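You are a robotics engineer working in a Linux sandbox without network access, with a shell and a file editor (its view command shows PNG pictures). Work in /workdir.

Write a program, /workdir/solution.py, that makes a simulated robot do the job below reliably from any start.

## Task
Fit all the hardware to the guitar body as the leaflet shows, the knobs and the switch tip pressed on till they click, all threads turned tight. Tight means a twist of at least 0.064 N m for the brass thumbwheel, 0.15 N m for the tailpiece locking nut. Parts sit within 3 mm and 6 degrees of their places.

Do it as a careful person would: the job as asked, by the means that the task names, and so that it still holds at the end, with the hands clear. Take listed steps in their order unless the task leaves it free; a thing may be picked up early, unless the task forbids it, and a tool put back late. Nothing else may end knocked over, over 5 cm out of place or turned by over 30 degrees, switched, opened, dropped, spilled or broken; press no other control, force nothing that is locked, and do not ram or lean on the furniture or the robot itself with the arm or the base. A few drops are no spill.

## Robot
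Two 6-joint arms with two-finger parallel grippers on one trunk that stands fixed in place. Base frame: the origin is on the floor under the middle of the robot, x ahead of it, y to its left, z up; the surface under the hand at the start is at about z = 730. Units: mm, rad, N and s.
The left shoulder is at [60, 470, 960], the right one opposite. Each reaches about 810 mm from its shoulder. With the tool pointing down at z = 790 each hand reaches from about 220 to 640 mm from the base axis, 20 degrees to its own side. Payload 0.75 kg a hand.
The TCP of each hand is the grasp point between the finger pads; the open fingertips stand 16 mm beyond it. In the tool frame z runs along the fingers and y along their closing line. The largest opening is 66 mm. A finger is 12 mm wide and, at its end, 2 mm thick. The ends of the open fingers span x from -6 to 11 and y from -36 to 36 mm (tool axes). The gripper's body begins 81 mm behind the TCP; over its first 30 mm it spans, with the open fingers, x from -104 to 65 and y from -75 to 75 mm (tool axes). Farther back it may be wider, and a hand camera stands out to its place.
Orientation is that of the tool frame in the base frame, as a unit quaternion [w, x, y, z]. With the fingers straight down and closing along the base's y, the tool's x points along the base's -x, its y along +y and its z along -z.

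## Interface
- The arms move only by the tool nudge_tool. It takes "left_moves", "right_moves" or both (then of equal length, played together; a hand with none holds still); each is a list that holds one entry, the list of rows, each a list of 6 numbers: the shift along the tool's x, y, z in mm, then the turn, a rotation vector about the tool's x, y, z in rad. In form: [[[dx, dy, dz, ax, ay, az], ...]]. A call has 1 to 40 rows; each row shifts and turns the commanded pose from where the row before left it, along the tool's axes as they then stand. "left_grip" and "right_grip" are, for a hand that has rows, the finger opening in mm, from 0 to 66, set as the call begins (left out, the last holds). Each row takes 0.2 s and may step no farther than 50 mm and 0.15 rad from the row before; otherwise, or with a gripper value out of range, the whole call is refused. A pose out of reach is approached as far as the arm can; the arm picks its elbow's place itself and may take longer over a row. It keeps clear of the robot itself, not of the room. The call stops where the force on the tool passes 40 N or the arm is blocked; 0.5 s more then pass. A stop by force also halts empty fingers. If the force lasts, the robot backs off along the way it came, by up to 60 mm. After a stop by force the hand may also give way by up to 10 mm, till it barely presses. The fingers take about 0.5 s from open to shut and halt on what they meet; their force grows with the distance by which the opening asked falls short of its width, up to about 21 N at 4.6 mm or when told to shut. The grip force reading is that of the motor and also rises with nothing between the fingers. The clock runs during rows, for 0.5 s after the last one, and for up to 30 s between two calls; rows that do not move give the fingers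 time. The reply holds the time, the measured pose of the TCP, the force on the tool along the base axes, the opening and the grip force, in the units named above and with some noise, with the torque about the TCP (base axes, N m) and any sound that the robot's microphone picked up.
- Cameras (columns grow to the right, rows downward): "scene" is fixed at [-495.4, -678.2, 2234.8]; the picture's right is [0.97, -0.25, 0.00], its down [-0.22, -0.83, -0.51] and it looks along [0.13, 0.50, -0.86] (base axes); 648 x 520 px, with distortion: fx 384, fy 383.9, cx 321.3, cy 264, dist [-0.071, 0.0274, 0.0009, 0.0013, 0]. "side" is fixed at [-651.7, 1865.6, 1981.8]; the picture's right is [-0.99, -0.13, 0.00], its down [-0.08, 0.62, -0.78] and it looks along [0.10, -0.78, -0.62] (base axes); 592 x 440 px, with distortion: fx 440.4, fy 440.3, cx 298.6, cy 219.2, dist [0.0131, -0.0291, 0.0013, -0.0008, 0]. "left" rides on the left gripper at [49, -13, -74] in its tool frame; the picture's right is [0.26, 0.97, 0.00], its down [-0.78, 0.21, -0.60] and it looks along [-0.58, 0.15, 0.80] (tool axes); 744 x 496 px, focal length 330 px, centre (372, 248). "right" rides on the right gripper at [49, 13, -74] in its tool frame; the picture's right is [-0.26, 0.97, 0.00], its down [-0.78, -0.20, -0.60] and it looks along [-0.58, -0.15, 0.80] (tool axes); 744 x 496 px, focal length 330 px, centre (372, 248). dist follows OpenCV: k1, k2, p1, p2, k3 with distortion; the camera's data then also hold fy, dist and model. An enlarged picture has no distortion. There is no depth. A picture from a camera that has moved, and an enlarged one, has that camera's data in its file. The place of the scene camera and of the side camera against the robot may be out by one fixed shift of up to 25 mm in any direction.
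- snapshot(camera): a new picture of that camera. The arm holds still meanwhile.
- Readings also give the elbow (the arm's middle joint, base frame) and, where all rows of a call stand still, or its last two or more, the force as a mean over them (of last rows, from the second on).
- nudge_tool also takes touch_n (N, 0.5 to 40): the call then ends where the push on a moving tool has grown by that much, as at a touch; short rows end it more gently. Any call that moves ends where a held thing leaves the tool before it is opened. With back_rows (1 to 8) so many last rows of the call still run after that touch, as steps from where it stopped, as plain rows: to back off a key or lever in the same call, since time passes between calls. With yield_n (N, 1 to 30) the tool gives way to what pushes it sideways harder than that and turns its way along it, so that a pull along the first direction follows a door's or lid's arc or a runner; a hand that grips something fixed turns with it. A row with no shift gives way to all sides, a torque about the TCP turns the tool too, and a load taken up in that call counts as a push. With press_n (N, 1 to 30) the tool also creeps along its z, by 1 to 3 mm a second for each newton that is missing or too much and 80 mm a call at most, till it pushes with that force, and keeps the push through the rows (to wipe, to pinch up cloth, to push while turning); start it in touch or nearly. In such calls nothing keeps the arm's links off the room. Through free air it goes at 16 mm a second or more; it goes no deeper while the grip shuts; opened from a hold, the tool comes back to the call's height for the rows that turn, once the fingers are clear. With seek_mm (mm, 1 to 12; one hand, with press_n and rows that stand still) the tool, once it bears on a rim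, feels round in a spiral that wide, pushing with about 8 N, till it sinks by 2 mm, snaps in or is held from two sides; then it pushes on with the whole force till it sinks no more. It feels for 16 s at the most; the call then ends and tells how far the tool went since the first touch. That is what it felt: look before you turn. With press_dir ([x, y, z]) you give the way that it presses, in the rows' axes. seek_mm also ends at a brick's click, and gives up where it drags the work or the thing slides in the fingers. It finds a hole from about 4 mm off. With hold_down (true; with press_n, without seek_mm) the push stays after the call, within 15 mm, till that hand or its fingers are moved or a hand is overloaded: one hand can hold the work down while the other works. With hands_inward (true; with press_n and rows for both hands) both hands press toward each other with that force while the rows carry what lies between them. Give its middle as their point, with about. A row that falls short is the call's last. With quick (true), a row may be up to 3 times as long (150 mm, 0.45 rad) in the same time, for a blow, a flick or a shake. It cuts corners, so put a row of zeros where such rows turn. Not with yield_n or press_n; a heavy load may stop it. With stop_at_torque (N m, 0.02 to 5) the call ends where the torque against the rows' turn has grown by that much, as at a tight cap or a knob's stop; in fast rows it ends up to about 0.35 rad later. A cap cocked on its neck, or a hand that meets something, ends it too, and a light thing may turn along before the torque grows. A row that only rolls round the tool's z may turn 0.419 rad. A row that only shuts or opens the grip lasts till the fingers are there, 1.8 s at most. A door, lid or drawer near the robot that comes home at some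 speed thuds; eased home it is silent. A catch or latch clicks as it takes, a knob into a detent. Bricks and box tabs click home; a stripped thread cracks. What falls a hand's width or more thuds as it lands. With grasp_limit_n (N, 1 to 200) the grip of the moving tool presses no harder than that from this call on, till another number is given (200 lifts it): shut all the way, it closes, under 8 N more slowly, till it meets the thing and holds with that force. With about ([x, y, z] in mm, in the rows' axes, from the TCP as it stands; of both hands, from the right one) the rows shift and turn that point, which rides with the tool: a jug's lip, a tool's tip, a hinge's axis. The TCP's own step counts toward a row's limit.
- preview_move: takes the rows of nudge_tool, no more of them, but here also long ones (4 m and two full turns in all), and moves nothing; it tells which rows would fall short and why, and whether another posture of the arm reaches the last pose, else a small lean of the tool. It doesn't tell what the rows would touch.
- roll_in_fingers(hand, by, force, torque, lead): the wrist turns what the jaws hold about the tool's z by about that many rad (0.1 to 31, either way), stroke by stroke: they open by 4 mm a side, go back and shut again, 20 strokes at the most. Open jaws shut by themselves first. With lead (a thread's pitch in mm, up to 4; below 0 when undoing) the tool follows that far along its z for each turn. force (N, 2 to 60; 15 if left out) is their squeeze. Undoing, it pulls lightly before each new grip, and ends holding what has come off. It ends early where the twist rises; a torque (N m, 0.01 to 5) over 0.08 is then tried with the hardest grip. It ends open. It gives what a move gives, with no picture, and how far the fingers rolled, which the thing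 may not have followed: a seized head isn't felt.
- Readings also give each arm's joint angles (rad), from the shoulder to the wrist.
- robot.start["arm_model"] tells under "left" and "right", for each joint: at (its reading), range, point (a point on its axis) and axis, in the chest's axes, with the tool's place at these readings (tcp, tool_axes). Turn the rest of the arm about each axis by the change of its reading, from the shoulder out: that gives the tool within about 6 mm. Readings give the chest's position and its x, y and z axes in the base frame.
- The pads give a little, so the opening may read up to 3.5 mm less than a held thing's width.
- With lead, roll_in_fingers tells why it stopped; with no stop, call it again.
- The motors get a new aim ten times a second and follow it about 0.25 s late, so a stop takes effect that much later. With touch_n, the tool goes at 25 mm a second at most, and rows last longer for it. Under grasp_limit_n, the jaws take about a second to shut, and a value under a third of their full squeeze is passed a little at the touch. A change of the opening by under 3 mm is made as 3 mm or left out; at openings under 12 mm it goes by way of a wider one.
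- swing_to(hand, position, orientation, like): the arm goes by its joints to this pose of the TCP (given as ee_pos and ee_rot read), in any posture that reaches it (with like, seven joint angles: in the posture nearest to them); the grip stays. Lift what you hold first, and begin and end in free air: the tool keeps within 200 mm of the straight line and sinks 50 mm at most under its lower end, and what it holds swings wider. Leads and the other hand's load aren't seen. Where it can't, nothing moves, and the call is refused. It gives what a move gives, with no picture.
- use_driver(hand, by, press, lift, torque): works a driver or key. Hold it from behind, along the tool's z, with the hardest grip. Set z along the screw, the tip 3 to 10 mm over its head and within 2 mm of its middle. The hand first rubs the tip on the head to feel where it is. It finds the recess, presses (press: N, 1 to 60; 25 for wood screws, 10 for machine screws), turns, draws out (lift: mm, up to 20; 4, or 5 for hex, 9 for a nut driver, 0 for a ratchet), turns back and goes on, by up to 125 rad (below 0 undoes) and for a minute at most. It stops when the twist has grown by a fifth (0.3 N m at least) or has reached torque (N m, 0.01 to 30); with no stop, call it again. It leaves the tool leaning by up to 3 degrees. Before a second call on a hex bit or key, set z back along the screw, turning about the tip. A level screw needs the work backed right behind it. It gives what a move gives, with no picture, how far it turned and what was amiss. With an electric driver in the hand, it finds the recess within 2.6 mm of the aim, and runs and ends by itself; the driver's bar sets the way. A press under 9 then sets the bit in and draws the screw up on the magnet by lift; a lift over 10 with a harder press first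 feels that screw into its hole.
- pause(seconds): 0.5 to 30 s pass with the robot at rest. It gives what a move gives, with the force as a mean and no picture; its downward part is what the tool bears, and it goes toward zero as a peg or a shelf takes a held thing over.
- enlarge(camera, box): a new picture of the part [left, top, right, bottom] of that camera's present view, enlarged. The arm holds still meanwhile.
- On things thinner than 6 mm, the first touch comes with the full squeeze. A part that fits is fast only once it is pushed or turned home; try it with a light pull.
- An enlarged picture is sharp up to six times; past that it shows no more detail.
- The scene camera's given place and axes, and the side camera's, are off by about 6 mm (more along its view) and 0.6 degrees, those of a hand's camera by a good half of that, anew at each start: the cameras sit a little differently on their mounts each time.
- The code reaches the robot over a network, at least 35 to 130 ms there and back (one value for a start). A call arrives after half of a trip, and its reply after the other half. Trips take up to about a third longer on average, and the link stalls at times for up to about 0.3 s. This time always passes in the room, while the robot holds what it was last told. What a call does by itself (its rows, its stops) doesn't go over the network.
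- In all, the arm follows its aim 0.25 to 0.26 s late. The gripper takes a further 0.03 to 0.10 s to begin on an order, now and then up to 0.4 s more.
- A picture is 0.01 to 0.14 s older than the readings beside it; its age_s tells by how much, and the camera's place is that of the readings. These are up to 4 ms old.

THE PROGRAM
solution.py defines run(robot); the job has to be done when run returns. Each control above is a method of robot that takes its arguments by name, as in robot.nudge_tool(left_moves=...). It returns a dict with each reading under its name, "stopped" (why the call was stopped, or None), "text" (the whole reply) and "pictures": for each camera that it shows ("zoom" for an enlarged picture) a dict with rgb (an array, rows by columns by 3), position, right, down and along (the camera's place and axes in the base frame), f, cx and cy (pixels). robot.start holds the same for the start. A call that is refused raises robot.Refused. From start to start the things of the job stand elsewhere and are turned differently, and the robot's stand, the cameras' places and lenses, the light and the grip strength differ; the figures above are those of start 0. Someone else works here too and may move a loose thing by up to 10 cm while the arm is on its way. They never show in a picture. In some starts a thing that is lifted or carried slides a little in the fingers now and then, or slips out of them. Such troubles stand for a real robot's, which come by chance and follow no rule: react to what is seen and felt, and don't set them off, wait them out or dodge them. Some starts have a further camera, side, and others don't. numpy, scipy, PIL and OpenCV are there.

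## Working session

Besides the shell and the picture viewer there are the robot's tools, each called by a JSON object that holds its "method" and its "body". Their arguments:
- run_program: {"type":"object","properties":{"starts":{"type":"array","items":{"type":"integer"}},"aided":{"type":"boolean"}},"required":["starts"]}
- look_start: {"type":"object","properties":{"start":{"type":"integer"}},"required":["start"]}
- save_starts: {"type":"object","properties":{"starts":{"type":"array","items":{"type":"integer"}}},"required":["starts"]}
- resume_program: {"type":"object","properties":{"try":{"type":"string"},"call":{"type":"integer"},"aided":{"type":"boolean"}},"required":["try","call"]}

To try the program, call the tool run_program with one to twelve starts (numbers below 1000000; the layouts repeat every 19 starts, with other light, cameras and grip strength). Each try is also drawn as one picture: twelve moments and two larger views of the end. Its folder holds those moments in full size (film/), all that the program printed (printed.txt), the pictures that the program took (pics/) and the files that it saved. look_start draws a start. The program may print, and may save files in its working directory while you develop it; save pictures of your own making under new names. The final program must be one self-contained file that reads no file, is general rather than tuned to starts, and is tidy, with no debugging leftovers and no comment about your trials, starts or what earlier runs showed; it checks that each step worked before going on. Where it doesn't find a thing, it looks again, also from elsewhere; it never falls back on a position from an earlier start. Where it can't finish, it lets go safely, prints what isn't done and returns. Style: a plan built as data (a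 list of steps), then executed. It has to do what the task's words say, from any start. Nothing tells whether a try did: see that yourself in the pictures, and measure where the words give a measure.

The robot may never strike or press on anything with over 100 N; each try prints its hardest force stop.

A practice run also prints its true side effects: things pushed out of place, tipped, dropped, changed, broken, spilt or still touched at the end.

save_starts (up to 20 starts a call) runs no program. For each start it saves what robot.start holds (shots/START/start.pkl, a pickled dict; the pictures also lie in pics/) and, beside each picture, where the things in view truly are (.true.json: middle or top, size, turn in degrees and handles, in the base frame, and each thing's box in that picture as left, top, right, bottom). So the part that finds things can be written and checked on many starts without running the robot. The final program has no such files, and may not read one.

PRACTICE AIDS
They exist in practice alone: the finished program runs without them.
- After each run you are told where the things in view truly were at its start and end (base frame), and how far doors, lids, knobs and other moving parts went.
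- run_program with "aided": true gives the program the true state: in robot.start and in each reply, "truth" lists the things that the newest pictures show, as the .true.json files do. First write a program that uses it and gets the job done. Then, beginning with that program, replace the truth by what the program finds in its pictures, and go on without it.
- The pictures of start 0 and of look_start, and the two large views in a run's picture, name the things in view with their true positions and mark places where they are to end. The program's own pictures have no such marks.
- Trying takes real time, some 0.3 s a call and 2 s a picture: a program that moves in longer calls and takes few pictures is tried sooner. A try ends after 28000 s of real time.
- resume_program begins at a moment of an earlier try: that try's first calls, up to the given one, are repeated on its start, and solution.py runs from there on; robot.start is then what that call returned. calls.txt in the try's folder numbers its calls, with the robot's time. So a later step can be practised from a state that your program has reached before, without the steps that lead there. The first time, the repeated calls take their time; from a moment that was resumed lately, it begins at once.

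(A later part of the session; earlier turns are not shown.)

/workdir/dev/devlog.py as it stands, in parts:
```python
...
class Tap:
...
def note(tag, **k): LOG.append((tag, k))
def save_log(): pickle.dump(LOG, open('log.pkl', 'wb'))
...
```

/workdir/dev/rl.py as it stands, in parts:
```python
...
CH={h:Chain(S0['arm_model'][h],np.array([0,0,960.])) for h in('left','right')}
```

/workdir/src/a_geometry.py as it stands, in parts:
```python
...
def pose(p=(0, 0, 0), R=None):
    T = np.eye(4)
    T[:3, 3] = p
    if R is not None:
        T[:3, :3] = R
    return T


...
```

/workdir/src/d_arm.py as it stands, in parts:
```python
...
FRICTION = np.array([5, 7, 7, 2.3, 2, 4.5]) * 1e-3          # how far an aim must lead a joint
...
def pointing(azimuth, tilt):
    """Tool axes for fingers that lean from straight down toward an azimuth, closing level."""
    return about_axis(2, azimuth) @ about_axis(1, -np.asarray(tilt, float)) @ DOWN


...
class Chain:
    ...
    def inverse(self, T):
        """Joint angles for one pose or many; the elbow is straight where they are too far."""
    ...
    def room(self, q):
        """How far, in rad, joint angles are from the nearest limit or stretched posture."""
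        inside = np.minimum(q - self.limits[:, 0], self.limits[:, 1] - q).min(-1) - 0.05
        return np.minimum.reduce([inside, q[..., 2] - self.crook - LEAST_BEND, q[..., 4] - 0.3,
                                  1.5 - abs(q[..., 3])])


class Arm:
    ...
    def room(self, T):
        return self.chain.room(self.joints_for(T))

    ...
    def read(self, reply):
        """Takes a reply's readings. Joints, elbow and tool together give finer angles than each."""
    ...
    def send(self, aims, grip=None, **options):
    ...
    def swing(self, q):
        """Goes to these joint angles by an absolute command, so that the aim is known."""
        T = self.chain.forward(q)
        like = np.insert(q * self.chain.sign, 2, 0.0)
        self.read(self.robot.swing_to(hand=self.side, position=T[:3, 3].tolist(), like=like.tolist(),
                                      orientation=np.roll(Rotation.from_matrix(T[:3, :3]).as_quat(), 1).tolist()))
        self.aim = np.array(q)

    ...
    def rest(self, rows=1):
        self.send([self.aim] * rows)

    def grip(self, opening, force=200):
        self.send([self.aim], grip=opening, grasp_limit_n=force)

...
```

```bash
cd /workdir; cat src/e_bench.py src/f_sight.py dev/build.sh dev/devlog.py dev/x1.py
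```

```text
# ----------------------------------------------------------------------------
# What is known of the bench: the parts' poses, and a height map of everything on it.
# ----------------------------------------------------------------------------
MAP_CORNER, MAP_SIZE = np.array([-340, -660]), (760, 1320)
LEAFLET_X = 222


@dataclass(eq=False)
class Part:
    kind: Kind
    T: np.ndarray               # in the work frame; in the tool's frame while it is held
    colour: str = ""
    fitted: bool = False

    @property
    def middle(self):
        return apply(self.T, self.kind.middle)


def paint(heights, points, z):
    corners = np.round((np.asarray(points)[:, :2] - MAP_CORNER)[:, ::-1] * 8).astype(np.int32)
    cv2.fillPoly(heights, [corners], float(z), shift=3)


def height_at(heights, points):
    i, j = np.moveaxis(np.round(points[..., :2] - MAP_CORNER).astype(int), -1, 0)
    return heights[np.clip(i, 0, MAP_SIZE[0] - 1), np.clip(j, 0, MAP_SIZE[1] - 1)]


def widened(heights, by):
    return cv2.dilate(heights, cv2.getStructuringElement(cv2.MORPH_ELLIPSE, (2 * by + 1, 2 * by + 1)))


def bare_heights():
    heights = np.full(MAP_SIZE, TABLE, np.float32)
    x0, x1, y0, y1 = BOARD
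    paint(heights, rounded_box(x1 - x0, y1 - y0, 8)[0] + ((x0 + x1) / 2, (y0 + y1) / 2, 0), 0)
    paint(heights, binding(200)[0], TOP)
    for xy in CAVITIES:
        paint(heights, rounded_box(71, 39, 2)[0] + (*xy, 0), FLOOR)
    pins = [(POSTS, 6, 1.5), (POSTS, 2.5, 20.5), (STUDS, 7, 3), (STUDS, 3, 22),
            (VOLUME_POTS + TONE_POTS, 6, 2.6), (VOLUME_POTS + TONE_POTS, 3, 12),
            ([SWITCH], 16, 1), ([SWITCH], 7, 5), ([SWITCH], 1.8, 17)]
    for places, radius, height in pins:
        for xy in places:
            paint(heights, circle((*xy, 0), radius), TOP + height)
    heights[LEAFLET_X - MAP_CORNER[0]:] = 120
    return heights


BARE = bare_heights()


class Bench:
    def __init__(self):
        self.parts = []

    def heights(self, without=None):
        heights = BARE.copy()
        for part in self.parts:
            if part is not without:
                own = np.full(MAP_SIZE, TABLE, np.float32)
                corners = apply(part.T, part.kind.corners)
                paint(own, cv2.convexHull(corners[:, :2].astype(np.float32))[:, 0], corners[:, 2].max())
                heights = np.maximum(heights, own)
        return heights

    def in_sight(self, points, eye, without=None):
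        """Which points nothing on the bench hides from the eye."""
        rises = np.array([1.5, 3, 4.5, 6, 8, 10, 12.5, 15, 18, 21, 25, 30, 36, 43, 50])
        way = eye - points
        on_way = points[:, None] + way[:, None] * rises[:, None] / np.maximum(way[:, None, 2:], 1)
        return (height_at(self.heights(without), on_way) < on_way[..., 2]).all(1)


# ----------------------------------------------------------------------------
# Seeing: where a hand is against the guitar, and where a part is.
# ----------------------------------------------------------------------------
def find_guitar(view):
    """Searches a picture from high up for the guitar on its board; gives its pose as seen."""
    least = view.image.min(2)
    red, green, blue = np.moveaxis(view.image / (view.image.mean(2, keepdims=True) + 20), 2, 0)
    cues = np.clip(np.dstack([(least - cv2.morphologyEx(least, cv2.MORPH_OPEN, np.ones((9, 9)))) / 60,
                              ((green + blue) / 2 - red) / 0.2 * (green > 0.8 * blue),
                              (red - blue) / 0.4 - 1]), 0, 1).astype(np.float32)
    cell, half, span, eye = 4.0, np.array([300, 450]), 200, view.T[:3, 3]
    x, y = np.meshgrid(*[np.arange(-h - span, h + span, cell / 2) for h in half], indexing="ij")
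    grid = np.dstack([x, y, np.full_like(x, TOP)])
    uv = view.project(grid)
    seen = view.sees(uv.reshape(-1, 2)).reshape(x.shape) & (view.depth(grid) > 20)
    above = cv2.resize(view.sample(uv, cues) * seen[..., None], None, fx=0.5, fy=0.5, interpolation=cv2.INTER_AREA)
    x0, x1, y0, y1 = BOARD
    body = binding(200)[0][:, :2]
    board = eye[:2] + (np.array([(x0, y0), (x1, y0), (x1, y1), (x0, y1)]) - eye[:2]) * (eye[2] - TOP) / eye[2]
    best = -np.inf, None
    for yaw, scale in product(np.arange(-16, 17, 4) * DEG, (0.9, 0.95, 1.0, 1.05, 1.1)):
        R = about_axis(2, yaw)
        outline, slab = [((p @ R[:2, :2].T * scale + half) / cell)[:, ::-1].round().astype(np.int32)
                         for p in (body, board)]
        white, teal, warm = np.zeros((3, *(2 * half / cell).astype(int)), np.float32)
        cv2.polylines(white, [outline], False, 8)
        cv2.fillPoly(teal, [slab], 0.05)
        cv2.fillPoly(teal, [outline], -0.08)
        cv2.fillPoly(warm, [outline], 0.05)
        pattern = np.dstack([cv2.GaussianBlur(white, (0, 0), 1.8), teal - 0.02, warm - 0.02])
        _, score, _, (j, i) = cv2.minMaxLoc(cv2.matchTemplate(above, pattern, cv2.TM_CCORR))
        if score > best[0]:
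            middle = np.array([i * cell - span, j * cell - span, TOP])
            best = score, pose(eye + (middle - eye) / scale - TOP * EZ, R)
    return best[1]


def look(arm, bench, search=False):
    """Takes a picture and corrects from the guitar's edges in it where the hand is thought to be."""
    H, prior = arm.doubt()
    view, tool = arm.view(), arm.tool
    mask = view.mask([apply(tool @ arm.held.T, arm.held.kind.corners)], 6, view.hidden) if arm.held else view.hidden
    guess = find_guitar(view) if search else np.eye(4)
    E = GUITAR_EDGES[bench.in_sight(GUITAR_EDGES[:, :3], apply(inverse(guess), view.T[:3, 3]))]
    spread = np.sqrt(np.diag(prior))
    reach = 3 * view.f * (spread[:3].max() / max(view.T[2, 3] - TOP, 60) + spread[3:].max())
    fits = []
    for widen in (1, 2.5):
        rounds = [r for r in (25, 25, 16, 10, 6, 4) if r <= max(reach * widen, 6)] + [3, 2]
        fits.append(fit_edges([view], lambda eye: E, guess, np.linalg.inv(prior * widen ** 2), rounds, [mask],
                              tool[:3, 3], np.eye(4)))
        if fits[-1].support > 0.8:
            break
    fit = max(fits, key=lambda f: f.support)
    view.located = fit.support > 0.6 and fit.count >= 25
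    if view.located:
        arm.correct(H, prior * (1 if fit is fits[0] else 1), inverse(fit.T) @ tool, fit.cov)
        view.T = arm.tool @ arm.mount
    view.fit, view.E, view.used = fit, E, mask
    return view


def close_up(arm, points, most=4.0):
    """An enlarged picture of the region of these points, given in the tool's frame."""
    camera = (points - arm.mount[:3, 3]) @ arm.mount[:3, :3]
    uv = 330 * camera[:, :2] / np.maximum(camera[:, 2:], 10) + (372, 248)
    whole = np.array([744, 496])
    size = whole * np.clip(((np.ptp(uv, axis=0) + 30) / whole).max(), 1 / most, 0.9)
    corner = np.clip((uv.min(0) + uv.max(0) - size) / 2, 0, whole - size)
    return arm.view([int(v) for v in np.r_[corner, corner + size]])


#!/bin/bash
# build.sh [dev script]: concatenates src (+ dev logging + script) into solution.py
cd /workdir
if [ -n "$1" ]; then cat src/*.py dev/devlog.py dev/$1 > solution.py; else cat src/*.py > solution.py; fi
python3 -m py_compile solution.py && wc -l solution.py


# ---- DEV ONLY
import pickle, time, os, traceback
np.set_printoptions(precision=2, suppress=True, linewidth=200)
LOG = []
class Tap:
    def __init__(s, r):
        s.r = r; s.start = r.start; s.Refused = r.Refused; s.n = 0; s.pic = 0; s.t = 0
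    def __getattr__(s, name):
        def f(**k):
            r = getattr(s.r, name)(**k); s.n += 1
            if name in ('snapshot', 'enlarge'): s.pic += 1
            if r.get('t'): s.t = r['t']
            LOG.append(('call', s.n, name, k, {a: b for a, b in r.items() if a != 'pictures'}))
            return r
        return f
def note(tag, **k): LOG.append((tag, k))
def save_log(): pickle.dump(LOG, open('log.pkl', 'wb'))
def overlay(name, view, sets, sc=1):
    im = view.rgb[:, :, ::-1].copy()
    if sc != 1: im = cv2.resize(im, None, fx=sc, fy=sc, interpolation=cv2.INTER_CUBIC)
    for E, col, mask in sets:
        uv = view.project(E[:, :3]); ok = view.sees(uv, mask) & (view.depth(E[:, :3]) > 20)
        for p in uv[ok]: cv2.circle(im, tuple(int(x) for x in ((p + 0.5) * sc - 0.5) * 16), 14, col, -1, cv2.LINE_AA, 4)
    cv2.imwrite(name + '.jpg', im, [cv2.IMWRITE_JPEG_QUALITY, 90])
_follow = Arm.follow
def follow(s, path, grip=None, learn=True):
    q0, lead = s.q.copy(), s.sag.copy(); _follow(s, path, grip, learn)
    note('follow', side=s.side, q0=q0, path=np.array(path), q=s.q.copy(), aim=s.aim.copy(), sag=lead, learn=learn, call=s.robot.n, miss=gap(s.tool, s.tool_at(path[-1])))
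Arm.follow = follow
_view = Arm.view
def view(s, box=None):
    v = _view(s, box); v.pic = s.robot.pic
    note('view', side=s.side, pic=v.pic, q=s.q.copy(), T=v.T.copy(), mount=s.mount, opening=s.opening, f=v.f, centre=v.centre, held=s.held and (s.held.kind.name, s.held.T.copy()), call=s.robot.n)
    return v
Arm.view = view
_look = look
def look(arm, bench, search=False):
    T = arm.tool; v = _look(arm, bench, search)
    note('look', side=arm.side, pic=v.pic, T=v.T.copy(), tool=arm.tool, q=arm.q.copy(), step=gap(T, arm.tool), support=v.fit.support, count=v.fit.count, located=v.located, cov=v.fit.cov, error=arm.error.copy())
    if VERBOSE or not v.located: print(f'  look {arm.side[0]} p{v.pic} c{arm.robot.n} sup {v.fit.support:.2f} n{v.fit.count}', gap(T, arm.tool)[:3], np.degrees(gap(T, arm.tool)[3:]), 'sd', np.sqrt(np.diag(v.fit.cov))[:3])
    if not v.located or v.fit.support < 0.8: overlay(f'look{v.pic:03d}', v, [(v.E, (0, 255, 0), v.used)])
    return v
VERBOSE = True
def lift_to(arm, T, grip=None):
    q1 = arm.joints_for(T); n = int(np.ceil(1.5*max(abs(q1-arm.q).max()/0.13, norm(gap(arm.tool,T)[:3])/40)))+1
    assert arm.chain.room(q1) > -0.1, q1
    s = np.arange(1,n+1)/n; s = s*s*(3-2*s)
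    arm.follow([arm.q+(q1-arm.q)*k for k in s], grip)
def body(robot):
    bench = Bench(); L, R = Arm(robot,'left'), Arm(robot,'right')
    print('mount', L.calibrate_mount(robot.start['pictures']['left']), gap(L.given_mount, L.mount)[:3])
    print('fk check', gap(L.chain.forward(L.q), pose(robot.start['left_ee_pos']))[:3], os.path.exists('/workdir/NOTES.md'), os.getcwd())
    R.swing(R.chain.inverse(pose((300,-400,1000), pointing(0,0))))
    L.swing(L.chain.inverse(pose((330,150,1080), pointing(-0.25,0))))
    print('after swing aim-q mrad', (L.aim-L.q)*1000, (R.aim-R.q)*1000)
    L.grip(0)
    look(L, bench, True)
    for p,a,t in (((-90,150,260),-0.9,0.1),((-20,150,200),-1.6,0.),((-40,120,200),0.6,-0.1),((-40,200,160),-0.3,0.4)):
        lift_to(L, pose(p,pointing(a,t))); look(L,bench)
    # wheel
    wheel = Part(WHEEL, pose((33,288,7)))
    G = pose((0,0,0), pointing(0,0)); G = shifted(G, np.array([0,0,-1.0])-apply(G,(PAD_X,0,16)))   # tool in part frame
    az = pose(R=about_axis(2,-0.5))
    lift_to(L, shifted(wheel.T@az@G, 80*EZ), grip=34); L.move(shifted(wheel.T@az@G, 25*EZ)); v = look(L,bench)
    z = close_up(L, apply(inverse(L.tool)@wheel.T, WHEEL.corners))
    f = fit_edges([v,z], WHEEL.edges, wheel.T, [3,3,.5,.01,.01,.001], (10,6,4,3,2)); print('wheel', f.T[:3,3], f.support); wheel.T = f.T
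    overlay('wheel', z, [(moved(WHEEL.edges(apply(inverse(f.T),z.T[:3,3])),f.T),(0,255,0),None)])
    goal = wheel.T@az@G; L.move(goal, 6); print('trim', L.trim(goal,(PAD_X,0,14),0.3,heading_weight=0), gap(L.tool,goal))
    L.grip(0); print('width', L.opening); wheel.T = inverse(L.tool)@wheel.T; L.held = wheel
    L.move(shifted(L.tool, 20*EZ), 5)
    def inhand(tag):
        z = close_up(L, apply(wheel.T, WHEEL.corners)); z.T = L.mount
        f = fit_edges([z], WHEEL.edges, wheel.T, [1.5,.7,1.5,.03,.1,.01], (16,10,6,4,3,2)); print(tag,'in hand', gap(wheel.T,f.T)[:3], np.degrees(gap(wheel.T,f.T)[3:]), f.support, f.T[:3,3]); wheel.T = f.T
        overlay(tag, z, [(moved(WHEEL.edges(apply(inverse(f.T),z.T[:3,3])),f.T),(0,255,0),None)])
    inhand('a')
    L.move(shifted(L.tool, 90*EZ), 30)
    seat = pose((*POSTS[0],TOP+20.5), about_axis(2,-1.2)@az[:3,:3].T@(goal@wheel.T)[:3,:3])
    seat[:3,:3] = rot(turn_onto(seat[:3,2],EZ))@seat[:3,:3]
    at = lambda h: shifted(seat,h*EZ)@inverse(wheel.T); P = lambda: wheel.T[:3,3]
    lift_to(L, at(50)); L.move(at(12)); look(L,bench); inhand('b')
    L.move(at(3),4); print('trim',L.trim(at(3),P(),heading_weight=0)); look(L,bench); print('trim',L.trim(at(3),P(),heading_weight=0))
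    close_up(L, apply(wheel.T, WHEEL.corners))
    T = L.tool
    for d in (2,3.5,5,6.5,8):
        L.follow([L.joints_for(shifted(T,-d*EZ))]*2, learn=False); print('down',d,(L.tool@wheel.T)[:3,3]-seat[:3,3],L.force,[l for l in L.heard.split('\n') if ':' not in l or 'sound' in l])
    look(L,bench); inhand('c'); print((L.tool@wheel.T)[:3,3]-seat[:3,3])
    print('CALL',robot.n)
    for k in range(3):
        r = L.read(robot.roll_in_fingers(hand='left', by=6.3, lead=0.8, torque=0.1)); print(r['text'].split('\nt:')[0][:600], apply(L.tool,(PAD_X,0,16))-seat[:3,3], L.opening)
        close_up(L, apply(wheel.T, WHEEL.corners))
def run(robot):
    try: body(Tap(robot))
    except Exception: traceback.print_exc(file=__import__('sys').stdout)
    save_log()
```

View /workdir/start0/pics/000_left.png

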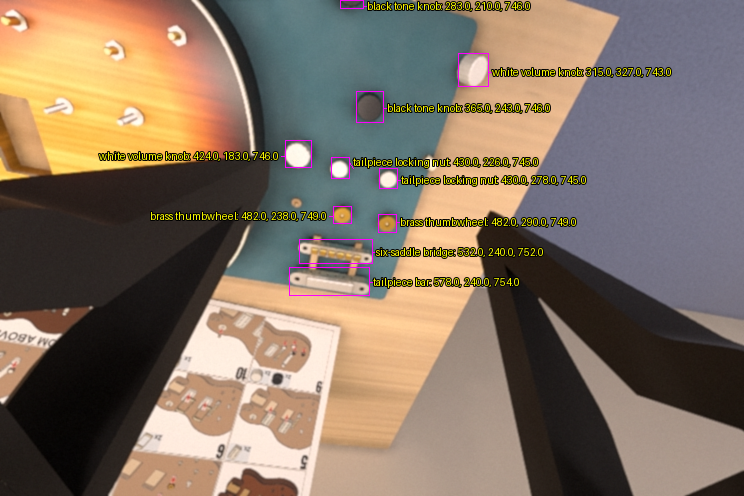

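```bash
cd /workdir; cat dev/lib.py dev/rl.py dev/fl.py dev/x2.py dev/truth.py; ls runs shots pics | head -120; tail -30 runs/012*/printed.txt
```

```text
import sys,glob,os
sys.path.insert(0,'/workdir/dev')
from load import *
for f in sorted(glob.glob('/workdir/src/*.py')): exec(compile(open(f).read(),f,'exec'))
np.set_printoptions(precision=2,suppress=True,linewidth=200)
def mkview(v,T=None):
    return View(dict(rgb=img(v),f=v['f'],cx=v['cx'],cy=v['cy']),pose(v['p'],Rotation.from_matrix(v['R']).as_matrix()) if T is None else T)
def draw(view,E,im=None,col=(0,255,0),sc=1,mask=None):
    if im is None:
        im=view.rgb[:,:,::-1].copy()
        if sc!=1: im=cv2.resize(im,None,fx=sc,fy=sc,interpolation=cv2.INTER_CUBIC)
    uv=view.project(E[:,:3]);ok=view.sees(uv,mask)&(view.depth(E[:,:3])>20)
    for p in uv[ok]: cv2.circle(im,tuple(int(x) for x in ((p+0.5)*sc-0.5)*16),16,col,-1,cv2.LINE_AA,4)
    return im
def tile(ims,cols,out='/workdir/pics/m.png',w=None):
    if w: ims=[cv2.resize(i,(w,int(w*i.shape[0]/i.shape[1])),interpolation=cv2.INTER_AREA) for i in ims]
    H=max(i.shape[0] for i in ims);W=max(i.shape[1] for i in ims)
    ims=[cv2.copyMakeBorder(i,0,H-i.shape[0],0,W-i.shape[1],cv2.BORDER_CONSTANT) for i in ims]
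    while len(ims)%cols: ims.append(ims[0]*0)
    cv2.imwrite(out,np.vstack([np.hstack(ims[i:i+cols]) for i in range(0,len(ims),cols)]))
from lib import *
def getlog(run):
    d=glob.glob(f'/workdir/runs/{run}*')[0];return d,pickle.load(open(d+'/log.pkl','rb'))
def getview(d,n):
    f=glob.glob(f"{d}/pics/{n['pic']:03d}_*.png")[0]
    v=View(dict(rgb=cv2.imread(f)[:,:,::-1],f=n['f'],cx=n['centre'][0]+.5,cy=n['centre'][1]+.5),n['mount'])
    v.hidden=v.mask(finger_solids(n['opening']),v.f/130);v.T=n['T'];return v
S0=pickle.load(open('/workdir/runs/008_start11/log.pkl','rb'))[0][2]
CH={h:Chain(S0['arm_model'][h],np.array([0,0,960.])) for h in('left','right')}
from rl import *
np.set_printoptions(precision=1,formatter={'float':lambda x:'%5.1f'%x})
d,L=getlog(sys.argv[1]);a,b=int(sys.argv[2]),int(sys.argv[3]);last=None
for e in L:
    if e[0]=='follow' and a<=e[1]['call']<=b:
        n=e[1];w=n['path'][-1]-n['q0']
        print(n['call'],len(n['path']),'want',np.clip(w*1000,-99,99),'err',(n['q']-n['path'][-1])*1000,'aim-q',(n['aim']-n['q'])*1000,'miss',-n['miss'][:3])
def body(robot):
    L = Arm(robot,'left'); q = L.chain.inverse(pose((420,200,860), pointing(-0.6,0))); L.swing(q); robot.pause(seconds=25)
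    J = L.chain.jacobian(q)
    def series(tag, f, n=12):
        A=[]
        for i in range(n): L.read(f(i)); A.append(J[:3,:3]@(L.q[:3]-J[:3,:3].T@L.force/STIFFNESS[:3]))
        print(tag,'aim sd',np.diff(A,axis=0).std(0)/1.41)
    z=np.zeros(6); N=lambda rows,**k: robot.nudge_tool(left_moves=[np.array(list(rows)+[z]*3).tolist()],**k)
    e=np.eye(6)
    series('zero', lambda i:N([z]))
    for s in (0.04,0.09,0.19,0.35,0.6,1.5): series(f'shift {s}', lambda i:N([e[0]*s,-e[0]*s]))
    series('10x0.04', lambda i:N([e[0]*.04]*8+[-e[0]*.04]*8))
    for s in (0.001,0.004): series(f'turn {s}', lambda i:N([e[4]*s,-e[4]*s]))
    for s in (0.0005,0.003): series(f'turn about {s}', lambda i:N([e[4]*s,-e[4]*s],about=[0,0,-200]))
    series('roll', lambda i:N([e[5]*.05,-e[5]*.05]))
    series('1.5 then .04', lambda i:N([e[0]*1.5,-e[0]*1.5,e[0]*.04,-e[0]*.04]))
def run(robot):
    try: body(Tap(robot))
    except Exception: traceback.print_exc(file=__import__('sys').stdout)
    save_log()
import json,glob,numpy as np
def truth(s):
    seen={}
    for f in glob.glob(f'/workdir/shots/{s%19}/pics/*.true.json'):
        d=json.load(open(f));L=d if isinstance(d,list) else [v for v in d.values() if isinstance(v,list)][0]
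        for t in L:
            key=[k for k in t if 'mid' in k or 'top' in k or 'cent' in k][0]
            seen[(t['name'],tuple(t[key]))]=t
    return seen
if __name__=='__main__':
    for s in(6,11,12,15):
        print(s,'; '.join('%s %s'%(k[0].split()[0][:5]+k[0].split()[-1],(np.array(k[1])-[449,0,739]).round().astype(int).tolist()) for k in sorted(truth(s)) if any(w in k[0] for w in('nut','knob','tip','shim','nickel pickup'))))
pics:
a.png
b.png
m.png
mL0.png
mL1.png
mR0.png
mR1.png

runs:
002_start1
003_start0
004_start0
005_start0
006_start6
007_start11
007_start15
008_start11
008_start12
009_start7
010_start7
011_start7
012_start7

shots:
0
1
10
11
12
13
14
15
16
17
18
2
3
4
5
6
7
8
9
zero aim sd [0.32 0.39 0.13]
shift 0.04 aim sd [0.27 0.37 0.18]
shift 0.09 aim sd [0.6  1.01 0.85]
shift 0.19 aim sd [1.12 0.87 0.51]
shift 0.35 aim sd [0.73 0.84 0.94]
shift 0.6 aim sd [0.58 0.89 0.94]
shift 1.5 aim sd [0.68 0.96 0.75]
10x0.04 aim sd [0.23 0.33 0.17]
turn 0.001 aim sd [0.53 0.69 0.28]
turn 0.004 aim sd [0.92 0.66 0.64]
turn about 0.0005 aim sd [0.41 0.82 0.75]
turn about 0.003 aim sd [0.61 1.13 0.81]
roll aim sd [0.93 1.02 0.94]
1.5 then .04 aim sd [0.6  0.77 0.67]
```

```bash
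cd /workdir
cat > dev/x3.py <<'E'
def body(robot):
    rng = np.random.default_rng(1)
    L = Arm(robot,'left'); L.grip(0)
    for p,a,t in (((420,200,800),-0.6,0),((540,-40,790),-0.8,0.3),((300,260,760),0.5,0.0),((400,330,760),1.0,0.7),((380,100,790),-2.0,0.5)):
        q = L.chain.inverse(pose(p, pointing(a,t))); print(q, L.chain.room(q)); L.swing(q); note('new', q=q)
        def rec(tag): note('s', kind=tag, q=L.q.copy(), aim=L.aim.copy(), F=L.force.copy(), M=L.torque.copy(), t=robot.t)
        rec('swing')
        for k in range(6): L.rest(8); rec('rest')
        for k in range(14):
            L.send([q + rng.uniform(-1,1,6)*FRICTION*2.2]*2); rec('step')
            for j in range(2): L.rest(5); rec('rest')
    print(L.heard)
def run(robot):
    try: body(Tap(robot))
    except Exception: traceback.print_exc(file=__import__('sys').stdout)
    save_log()
E
dev/build.sh x3.py
```

```text
960 solution.py
```

{"method": "run_program", "body": {"starts": [7,1]}}

```text
start 7: the program ran to its end; ended at 76 s after 51 calls; force stops 0; side effects: body sunburst is still touched; picture: runs/013_start7/film.png
truly, at the start (base frame, mm): maple pickup shim middle [451.0, -140.0, 743.0], turned 79.0 degrees; nickel pickup middle [460.0, -302.0, 740.0], turned -82.0 degrees; pickup surround middle [550.0, -158.0, 750.0], turned -90.0 degrees; maple pickup shim middle [339.0, -188.0, 743.0], turned 170.0 degrees; nickel pickup middle [440.0, -234.0, 749.0], turned -90.0 degrees; pickup surround middle [550.0, -234.0, 750.0], turned -90.0 degrees; six-saddle bridge middle [532.0, 390.0, 752.0], turned 0.0 degrees; tailpiece bar middle [578.0, 390.0, 754.0], turned 0.0 degrees; brass thumbwheel middle [482.0, 440.0, 749.0], turned 90.0 degrees;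 tailpiece locking nut middle [440.0, 486.0, 739.0], turned 2.0 degrees; brass thumbwheel middle [482.0, 388.0, 749.0], turned 90.0 degrees; tailpiece locking nut middle [430.0, 405.0, 745.0], turned 69.0 degrees; white volume knob middle [371.0, 336.0, 746.0], turned -138.0 degrees; white volume knob middle [285.0, 399.0, 746.0], turned 143.0 degrees; black tone knob middle [270.0, 154.0, 742.0], turned -17.0 degrees; black tone knob middle [317.0, 329.0, 746.0], turned 69.0 degrees
truly, at the end (base frame, mm): maple pickup shim middle [451.0, -141.0, 743.0], turned 79.0 degrees; nickel pickup middle [460.0, -302.0, 740.0], turned -82.0 degrees; pickup surround middle [550.0, -159.0, 750.0], turned -90.0 degrees; maple pickup shim middle [339.0, -189.0, 743.0], turned 170.0 degrees; nickel pickup middle [440.0, -235.0, 749.0], turned -90.0 degrees; pickup surround middle [550.0, -235.0, 750.0], turned -90.0 degrees; six-saddle bridge middle [532.0, 389.0, 752.0], turned 0.0 degrees; tailpiece bar middle [578.0, 389.0, 754.0], turned 0.0 degrees; brass thumbwheel middle [482.0, 439.0, 749.0], turned 90.0 degrees; tailpiece locking nut middle [440.0, 486.0, 739.0], turned 2.0 degrees; brass thumbwheel middle [482.0, 387.0, 749.0], turned 90.0 degrees; tailpiece locking nut middle [430.0, 404.0, 745.0], turned 69.0 degrees; white volume knob middle [371.0, 335.0, 746.0], turned -138.0 degrees; white volume knob middle [285.0, 398.0, 746.0], turned 143.0 degrees; black tone knob middle [270.0, 154.0, 742.0], turned -18.0 degrees; black tone knob middle [317.0, 328.0, 746.0], turned 69.0 degrees
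[-0.64  0.57  1.65  0.    0.92 -0.04] 0.6055210921193057
[-0.82  1.34  0.2   0.01  1.3  -0.02] -0.36
Traceback (most recent call last):
  File "solution.py", line 958, in run
    try: body(Tap(robot))
         ~~~~^^^^^^^^^^^^
  File "solution.py", line 949, in body
    q = L.chain.inverse(pose(p, pointing(a,t))); print(q, L.chain.room(q)); L.swing(q); note('new', q=q)
                                                                            ~~~~~~~^^^
  File "solution.py", line 666, in swing
    self.read(self.robot.swing_to(hand=self.side, position=T[:3, 3].tolist(), like=like.tolist(),
              ~~~~~~~~~~~~~~~~~~~^^^^^^^^^^^^^^^^^^^^^^^^^^^^^^^^^^^^^^^^^^^^^^^^^^^^^^^^^^^^^^^^
  File "solution.py", line 911, in f
    r = getattr(s.r, name)(**k); s.n += 1
Refused: it found no way there; nothing moved

start 1: the program ran to its end; ended at 74 s after 51 calls; force stops 0; side effects: body sunburst is still touched; picture: runs/013_start1/film.png
truly, at the start (base frame, mm): maple pickup shim middle [339.0, -208.0, 743.0], turned -90.0 degrees; nickel pickup middle [451.0, -226.0, 749.0], turned 95.0 degrees; pickup surround middle [550.0, -208.0, 750.0], turned -90.0 degrees; maple pickup shim middle [293.0, -288.0, 743.0], turned -62.0 degrees; nickel pickup middle [438.0, -310.0, 749.0], turned -170.0 degrees; pickup surround middle [550.0, -284.0, 750.0], turned -90.0 degrees; six-saddle bridge middle [532.0, 340.0, 752.0], turned 0.0 degrees; tailpiece bar middle [578.0, 340.0, 754.0], turned 0.0 degrees; brass thumbwheel middle [482.0, 390.0, 749.0], turned 90.0 degrees; tailpiece locking nut middle [430.0, 419.0, 745.0], turned -149.0 degrees; brass thumbwheel middle [482.0, 338.0, 749.0], turned 90.0 degrees; tailpiece locking nut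 middle [430.0, 326.0, 745.0], turned 90.0 degrees; white volume knob middle [382.0, 401.0, 746.0], turned -45.0 degrees; white volume knob middle [291.0, 302.0, 746.0], turned 179.0 degrees; black tone knob middle [269.0, 230.0, 742.0], turned 148.0 degrees; black tone knob middle [491.0, 438.0, 737.0], turned -24.0 degrees
truly, at the end (base frame, mm): maple pickup shim middle [339.0, -208.0, 743.0], turned -90.0 degrees; nickel pickup middle [451.0, -226.0, 749.0], turned 95.0 degrees; pickup surround middle [550.0, -208.0, 750.0], turned -90.0 degrees; maple pickup shim middle [293.0, -288.0, 743.0], turned -62.0 degrees; nickel pickup middle [438.0, -310.0, 749.0], turned -170.0 degrees; pickup surround middle [550.0, -284.0, 750.0], turned -90.0 degrees; six-saddle bridge middle [532.0, 340.0, 752.0], turned 0.0 degrees; tailpiece bar middle [578.0, 340.0, 754.0], turned 0.0 degrees; brass thumbwheel middle [482.0, 390.0, 749.0], turned 90.0 degrees; tailpiece locking nut middle [430.0, 419.0, 745.0], turned -149.0 degrees; brass thumbwheel middle [482.0, 338.0, 749.0], turned 90.0 degrees; tailpiece locking nut middle [430.0, 326.0, 745.0], turned 90.0 degrees; white volume knob middle [382.0, 401.0, 746.0], turned -45.0 degrees; white volume knob middle [291.0, 302.0, 746.0], turned 179.0 degrees; black tone knob middle [269.0, 230.0, 742.0], turned 148.0 degrees; black tone knob middle [491.0, 438.0, 737.0], turned -24.0 degrees
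[-0.64  0.57  1.65  0.    0.92 -0.04] 0.6056913141413403
[-0.82  1.34  0.2   0.01  1.3  -0.02] -0.36
Traceback (most recent call last):
  File "solution.py", line 958, in run
    try: body(Tap(robot))
         ~~~~^^^^^^^^^^^^
  File "solution.py", line 949, in body
    q = L.chain.inverse(pose(p, pointing(a,t))); print(q, L.chain.room(q)); L.swing(q); note('new', q=q)
                                                                            ~~~~~~~^^^
  File "solution.py", line 666, in swing
    self.read(self.robot.swing_to(hand=self.side, position=T[:3, 3].tolist(), like=like.tolist(),
              ~~~~~~~~~~~~~~~~~~~^^^^^^^^^^^^^^^^^^^^^^^^^^^^^^^^^^^^^^^^^^^^^^^^^^^^^^^^^^^^^^^^
  File "solution.py", line 911, in f
    r = getattr(s.r, name)(**k); s.n += 1
Refused: it found no way there; nothing moved
```

```bash
cd /workdir; python3 - <<'E'
import re
s=open('dev/x3.py').read()
s=s.replace("((420,200,800),-0.6,0),((540,-40,790),-0.8,0.3),((300,260,760),0.5,0.0),((400,330,760),1.0,0.7),((380,100,790),-2.0,0.5)","((420,200,860),-0.6,0),((520,10,860),-0.8,0.3),((300,260,850),0.5,0.0),((400,330,850),1.0,0.7),((380,100,860),-2.0,0.5),((450,200,850),-0.6,-0.5)")
s=s.replace("L = Arm(robot,'left'); L.grip(0)","L = Arm(robot,'left'); R = Arm(robot,'right'); R.swing(R.chain.inverse(pose((300,-400,1000), pointing(0,0)))); L.grip(0)")
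open('dev/x3.py','w').write(s)
E
cat > /tmp/t.py <<'E'
from rl import *
for p,a,t in (((420,200,860),-0.6,0),((520,10,860),-0.8,0.3),((300,260,850),0.5,0.0),((400,330,850),1.0,0.7),((380,100,860),-2.0,0.5),((450,200,850),-0.6,-0.5)):
    q=CH['left'].inverse(pose(p,pointing(a,t)));print(q,CH['left'].room(q))
E
cd dev; PYTHONPATH=. python3 /tmp/t.py; ./build.sh x3.py
```

```text
960 solution.pyTraceback (most recent call last):
  File "/tmp/t.py", line 1, in <module>
    from rl import *
  File "/workdir/dev/rl.py", line 1, in <module>
    from lib import *
  File "/workdir/dev/lib.py", line 3, in <module>
    from load import *
  File "/workdir/dev/load.py", line 1, in <module>
    import pickle,glob,json,cv2,numpy as np
ModuleNotFoundError: No module named 'cv2'
```

{"method": "run_program", "body": {"starts": [7,1]}}

```text
start 7: the program ran to its end; ended at 456 s after 296 calls; force stops 0; side effects: none; picture: runs/014_start7/film.png
truly, at the start (base frame, mm): maple pickup shim middle [451.0, -140.0, 743.0], turned 79.0 degrees; nickel pickup middle [460.0, -302.0, 740.0], turned -82.0 degrees; pickup surround middle [550.0, -158.0, 750.0], turned -90.0 degrees; maple pickup shim middle [339.0, -188.0, 743.0], turned 170.0 degrees; nickel pickup middle [440.0, -234.0, 749.0], turned -90.0 degrees; pickup surround middle [550.0, -234.0, 750.0], turned -90.0 degrees; six-saddle bridge middle [532.0, 390.0, 752.0], turned 0.0 degrees; tailpiece bar middle [578.0, 390.0, 754.0], turned 0.0 degrees; brass thumbwheel middle [482.0, 440.0, 749.0], turned 90.0 degrees; tailpiece locking nut middle [440.0, 486.0, 739.0], turned 2.0 degrees; brass thumbwheel middle [482.0, 388.0, 749.0], turned 90.0 degrees; tailpiece locking nut middle [430.0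, 405.0, 745.0], turned 69.0 degrees; white volume knob middle [371.0, 336.0, 746.0], turned -138.0 degrees; white volume knob middle [285.0, 399.0, 746.0], turned 143.0 degrees; black tone knob middle [270.0, 154.0, 742.0], turned -17.0 degrees; black tone knob middle [317.0, 329.0, 746.0], turned 69.0 degrees
truly, at the end (base frame, mm): maple pickup shim middle [451.0, -140.0, 743.0], turned 79.0 degrees; nickel pickup middle [460.0, -302.0, 740.0], turned -82.0 degrees; pickup surround middle [550.0, -158.0, 750.0], turned -90.0 degrees; maple pickup shim middle [339.0, -188.0, 743.0], turned 170.0 degrees; nickel pickup middle [440.0, -234.0, 749.0], turned -90.0 degrees; pickup surround middle [550.0, -234.0, 750.0], turned -90.0 degrees; six-saddle bridge middle [532.0, 390.0, 752.0], turned 0.0 degrees; tailpiece bar middle [578.0, 390.0, 754.0], turned 0.0 degrees; brass thumbwheel middle [482.0, 440.0, 749.0], turned 90.0 degrees; tailpiece locking nut middle [440.0, 486.0, 739.0], turned 2.0 degrees; brass thumbwheel middle [482.0, 388.0, 749.0], turned 90.0 degrees; tailpiece locking nut middle [430.0, 405.0, 745.0], turned 69.0 degrees; white volume knob middle [371.0, 336.0, 746.0], turned -138.0 degrees; white volume knob middle [285.0, 399.0, 746.0], turned 143.0 degrees; black tone knob middle [270.0, 154.0, 742.0], turned -17.0 degrees; black tone knob middle [317.0, 329.0, 746.0], turned 69.0 degrees
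[-0.64  0.46  1.61  0.    1.07 -0.04] 0.7129306728943516
[-0.78  1.07  0.51 -0.    1.27  0.02] -0.04844517413752136
[-0.72  0.12  2.18  0.    0.84 -1.22] 0.5380691906176014
[-0.74  0.36  2.03  0.81  1.07 -2.26] 0.6919297709977459
[-0.67  0.52  1.59 -0.59  0.99  1.66] 0.650326725569076
[-0.6   0.94  0.85 -0.    1.86 -0.  ] 0.23390894004419488
t: 455.6
left_ee_pos: [447.8, 201.6, 837.7]
left_ee_rot: [-0.249, 0.284, 0.923, 0.076]
left_contact_force: [-10.7, 6.5, 0.3]
left_mean force: [-10.6, 6.49, 0.08]
left_wrist_torque: [-0.02, -0.2, 0.09]
left_gripper_width: 0.0
left_gripper_force: 26.1
left_joint angles: [0.604, 0.965, 0.0, 0.845, 0.005, 1.859, 0.007]
left_elbow: [291.2, 310.9, 1082.1]
right_ee_pos: [298.0, -400.2, 995.7]
right_ee_rot: [-0.008, 0.0, 1.0, -0.002]
right_contact_force: [-0.1, -0.1, 0.4]
right_mean force: [0.21, -0.08, 0.04]
right_wrist_torque: [0.03, 0.01, -0.02]
right_gripper_width: 65.9
right_gripper_force: 0.1
right_joint angles: [0.283, -0.33, 0.0, 2.129, 0.002, 1.361, 0.281]
right_elbow: [21.2, -481.0, 1262.9]
left joints allow a turn about the tool's z of: [2.967, -2.967]
chest position: [0.2, 0.1, 959.9]
chest axes: [[1.0, 0.0, 0.0], [0.0, 1.0, 0.0], [0.0, 0.0, 1.0]]

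start 1: the program ran to its end; ended at 448 s after 296 calls; force stops 0; side effects: none; picture: runs/014_start1/film.png
truly, at the start (base frame, mm): maple pickup shim middle [339.0, -208.0, 743.0], turned -90.0 degrees; nickel pickup middle [451.0, -226.0, 749.0], turned 95.0 degrees; pickup surround middle [550.0, -208.0, 750.0], turned -90.0 degrees; maple pickup shim middle [293.0, -288.0, 743.0], turned -62.0 degrees; nickel pickup middle [438.0, -310.0, 749.0], turned -170.0 degrees; pickup surround middle [550.0, -284.0, 750.0], turned -90.0 degrees; six-saddle bridge middle [532.0, 340.0, 752.0], turned 0.0 degrees; tailpiece bar middle [578.0, 340.0, 754.0], turned 0.0 degrees; brass thumbwheel middle [482.0, 390.0, 749.0], turned 90.0 degrees; tailpiece locking nut middle [430.0, 419.0, 745.0], turned -149.0 degrees; brass thumbwheel middle [482.0, 338.0, 749.0], turned 90.0 degrees; tailpiece locking nut middle [430.0, 326.0, 745.0], turned 90.0 degrees; white volume knob middle [382.0, 401.0, 746.0], turned -45.0 degrees; white volume knob middle [291.0, 302.0, 746.0], turned 179.0 degrees; black tone knob middle [269.0, 230.0, 742.0], turned 148.0 degrees; black tone knob middle [491.0, 438.0, 737.0], turned -24.0 degrees
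truly, at the end (base frame, mm): maple pickup shim middle [339.0, -208.0, 743.0], turned -90.0 degrees; nickel pickup middle [451.0, -226.0, 749.0], turned 95.0 degrees; pickup surround middle [550.0, -208.0, 750.0], turned -90.0 degrees; maple pickup shim middle [293.0, -288.0, 743.0], turned -62.0 degrees; nickel pickup middle [438.0, -310.0, 749.0], turned -170.0 degrees; pickup surround middle [550.0, -284.0, 750.0], turned -90.0 degrees; six-saddle bridge middle [532.0, 340.0, 752.0], turned 0.0 degrees; tailpiece bar middle [578.0, 340.0, 754.0], turned 0.0 degrees; brass thumbwheel middle [482.0, 390.0, 749.0], turned 90.0 degrees; tailpiece locking nut middle [430.0, 419.0, 745.0], turned -149.0 degrees; brass thumbwheel middle [482.0, 338.0, 749.0], turned 90.0 degrees; tailpiece locking nut middle [430.0, 326.0, 745.0], turned 90.0 degrees; white volume knob middle [382.0, 401.0, 746.0], turned -45.0 degrees; white volume knob middle [291.0, 302.0, 746.0], turned 179.0 degrees; black tone knob middle [269.0, 230.0, 742.0], turned 148.0 degrees; black tone knob middle [491.0, 438.0, 737.0], turned -24.0 degrees
[-0.64  0.46  1.61  0.    1.07 -0.04] 0.7131037220459525
[-0.78  1.07  0.51 -0.    1.27  0.02] -0.04794174192534639
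[-0.72  0.12  2.18  0.    0.84 -1.22] 0.5379731800629246
[-0.74  0.36  2.03  0.81  1.07 -2.26] 0.6918963127106954
[-0.67  0.52  1.59 -0.59  0.99  1.66] 0.6505019679568562
[-0.6   0.94  0.85 -0.    1.86 -0.  ] 0.234167327863194
t: 448.0
left_ee_pos: [446.8, 201.7, 835.5]
left_ee_rot: [-0.248, 0.286, 0.922, 0.075]
left_contact_force: [2.8, -2.3, -0.3]
left_mean force: [3.13, -2.63, -0.08]
left_wrist_torque: [0.13, 0.04, -0.02]
left_gripper_width: 0.0
left_gripper_force: 25.7
left_joint angles: [0.604, 0.963, 0.0, 0.857, 0.007, 1.848, 0.002]
left_elbow: [291.1, 310.9, 1082.0]
right_ee_pos: [298.2, -400.2, 996.0]
right_ee_rot: [-0.006, -0.001, 1.0, -0.004]
right_contact_force: [-0.9, -0.2, 0.1]
right_mean force: [-0.07, 0.04, -0.11]
right_wrist_torque: [0.05, -0.01, 0.0]
right_gripper_width: 65.9
right_gripper_force: 0.1
right_joint angles: [0.286, -0.332, 0.0, 2.128, -0.002, 1.36, 0.284]
right_elbow: [20.2, -481.9, 1263.2]
left joints allow a turn about the tool's z of: [2.967, -2.967]
chest position: [-0.2, -0.0, 959.9]
chest axes: [[1.0, 0.0, 0.0], [0.0, 1.0, 0.0], [0.0, 0.0, 1.0]]
```

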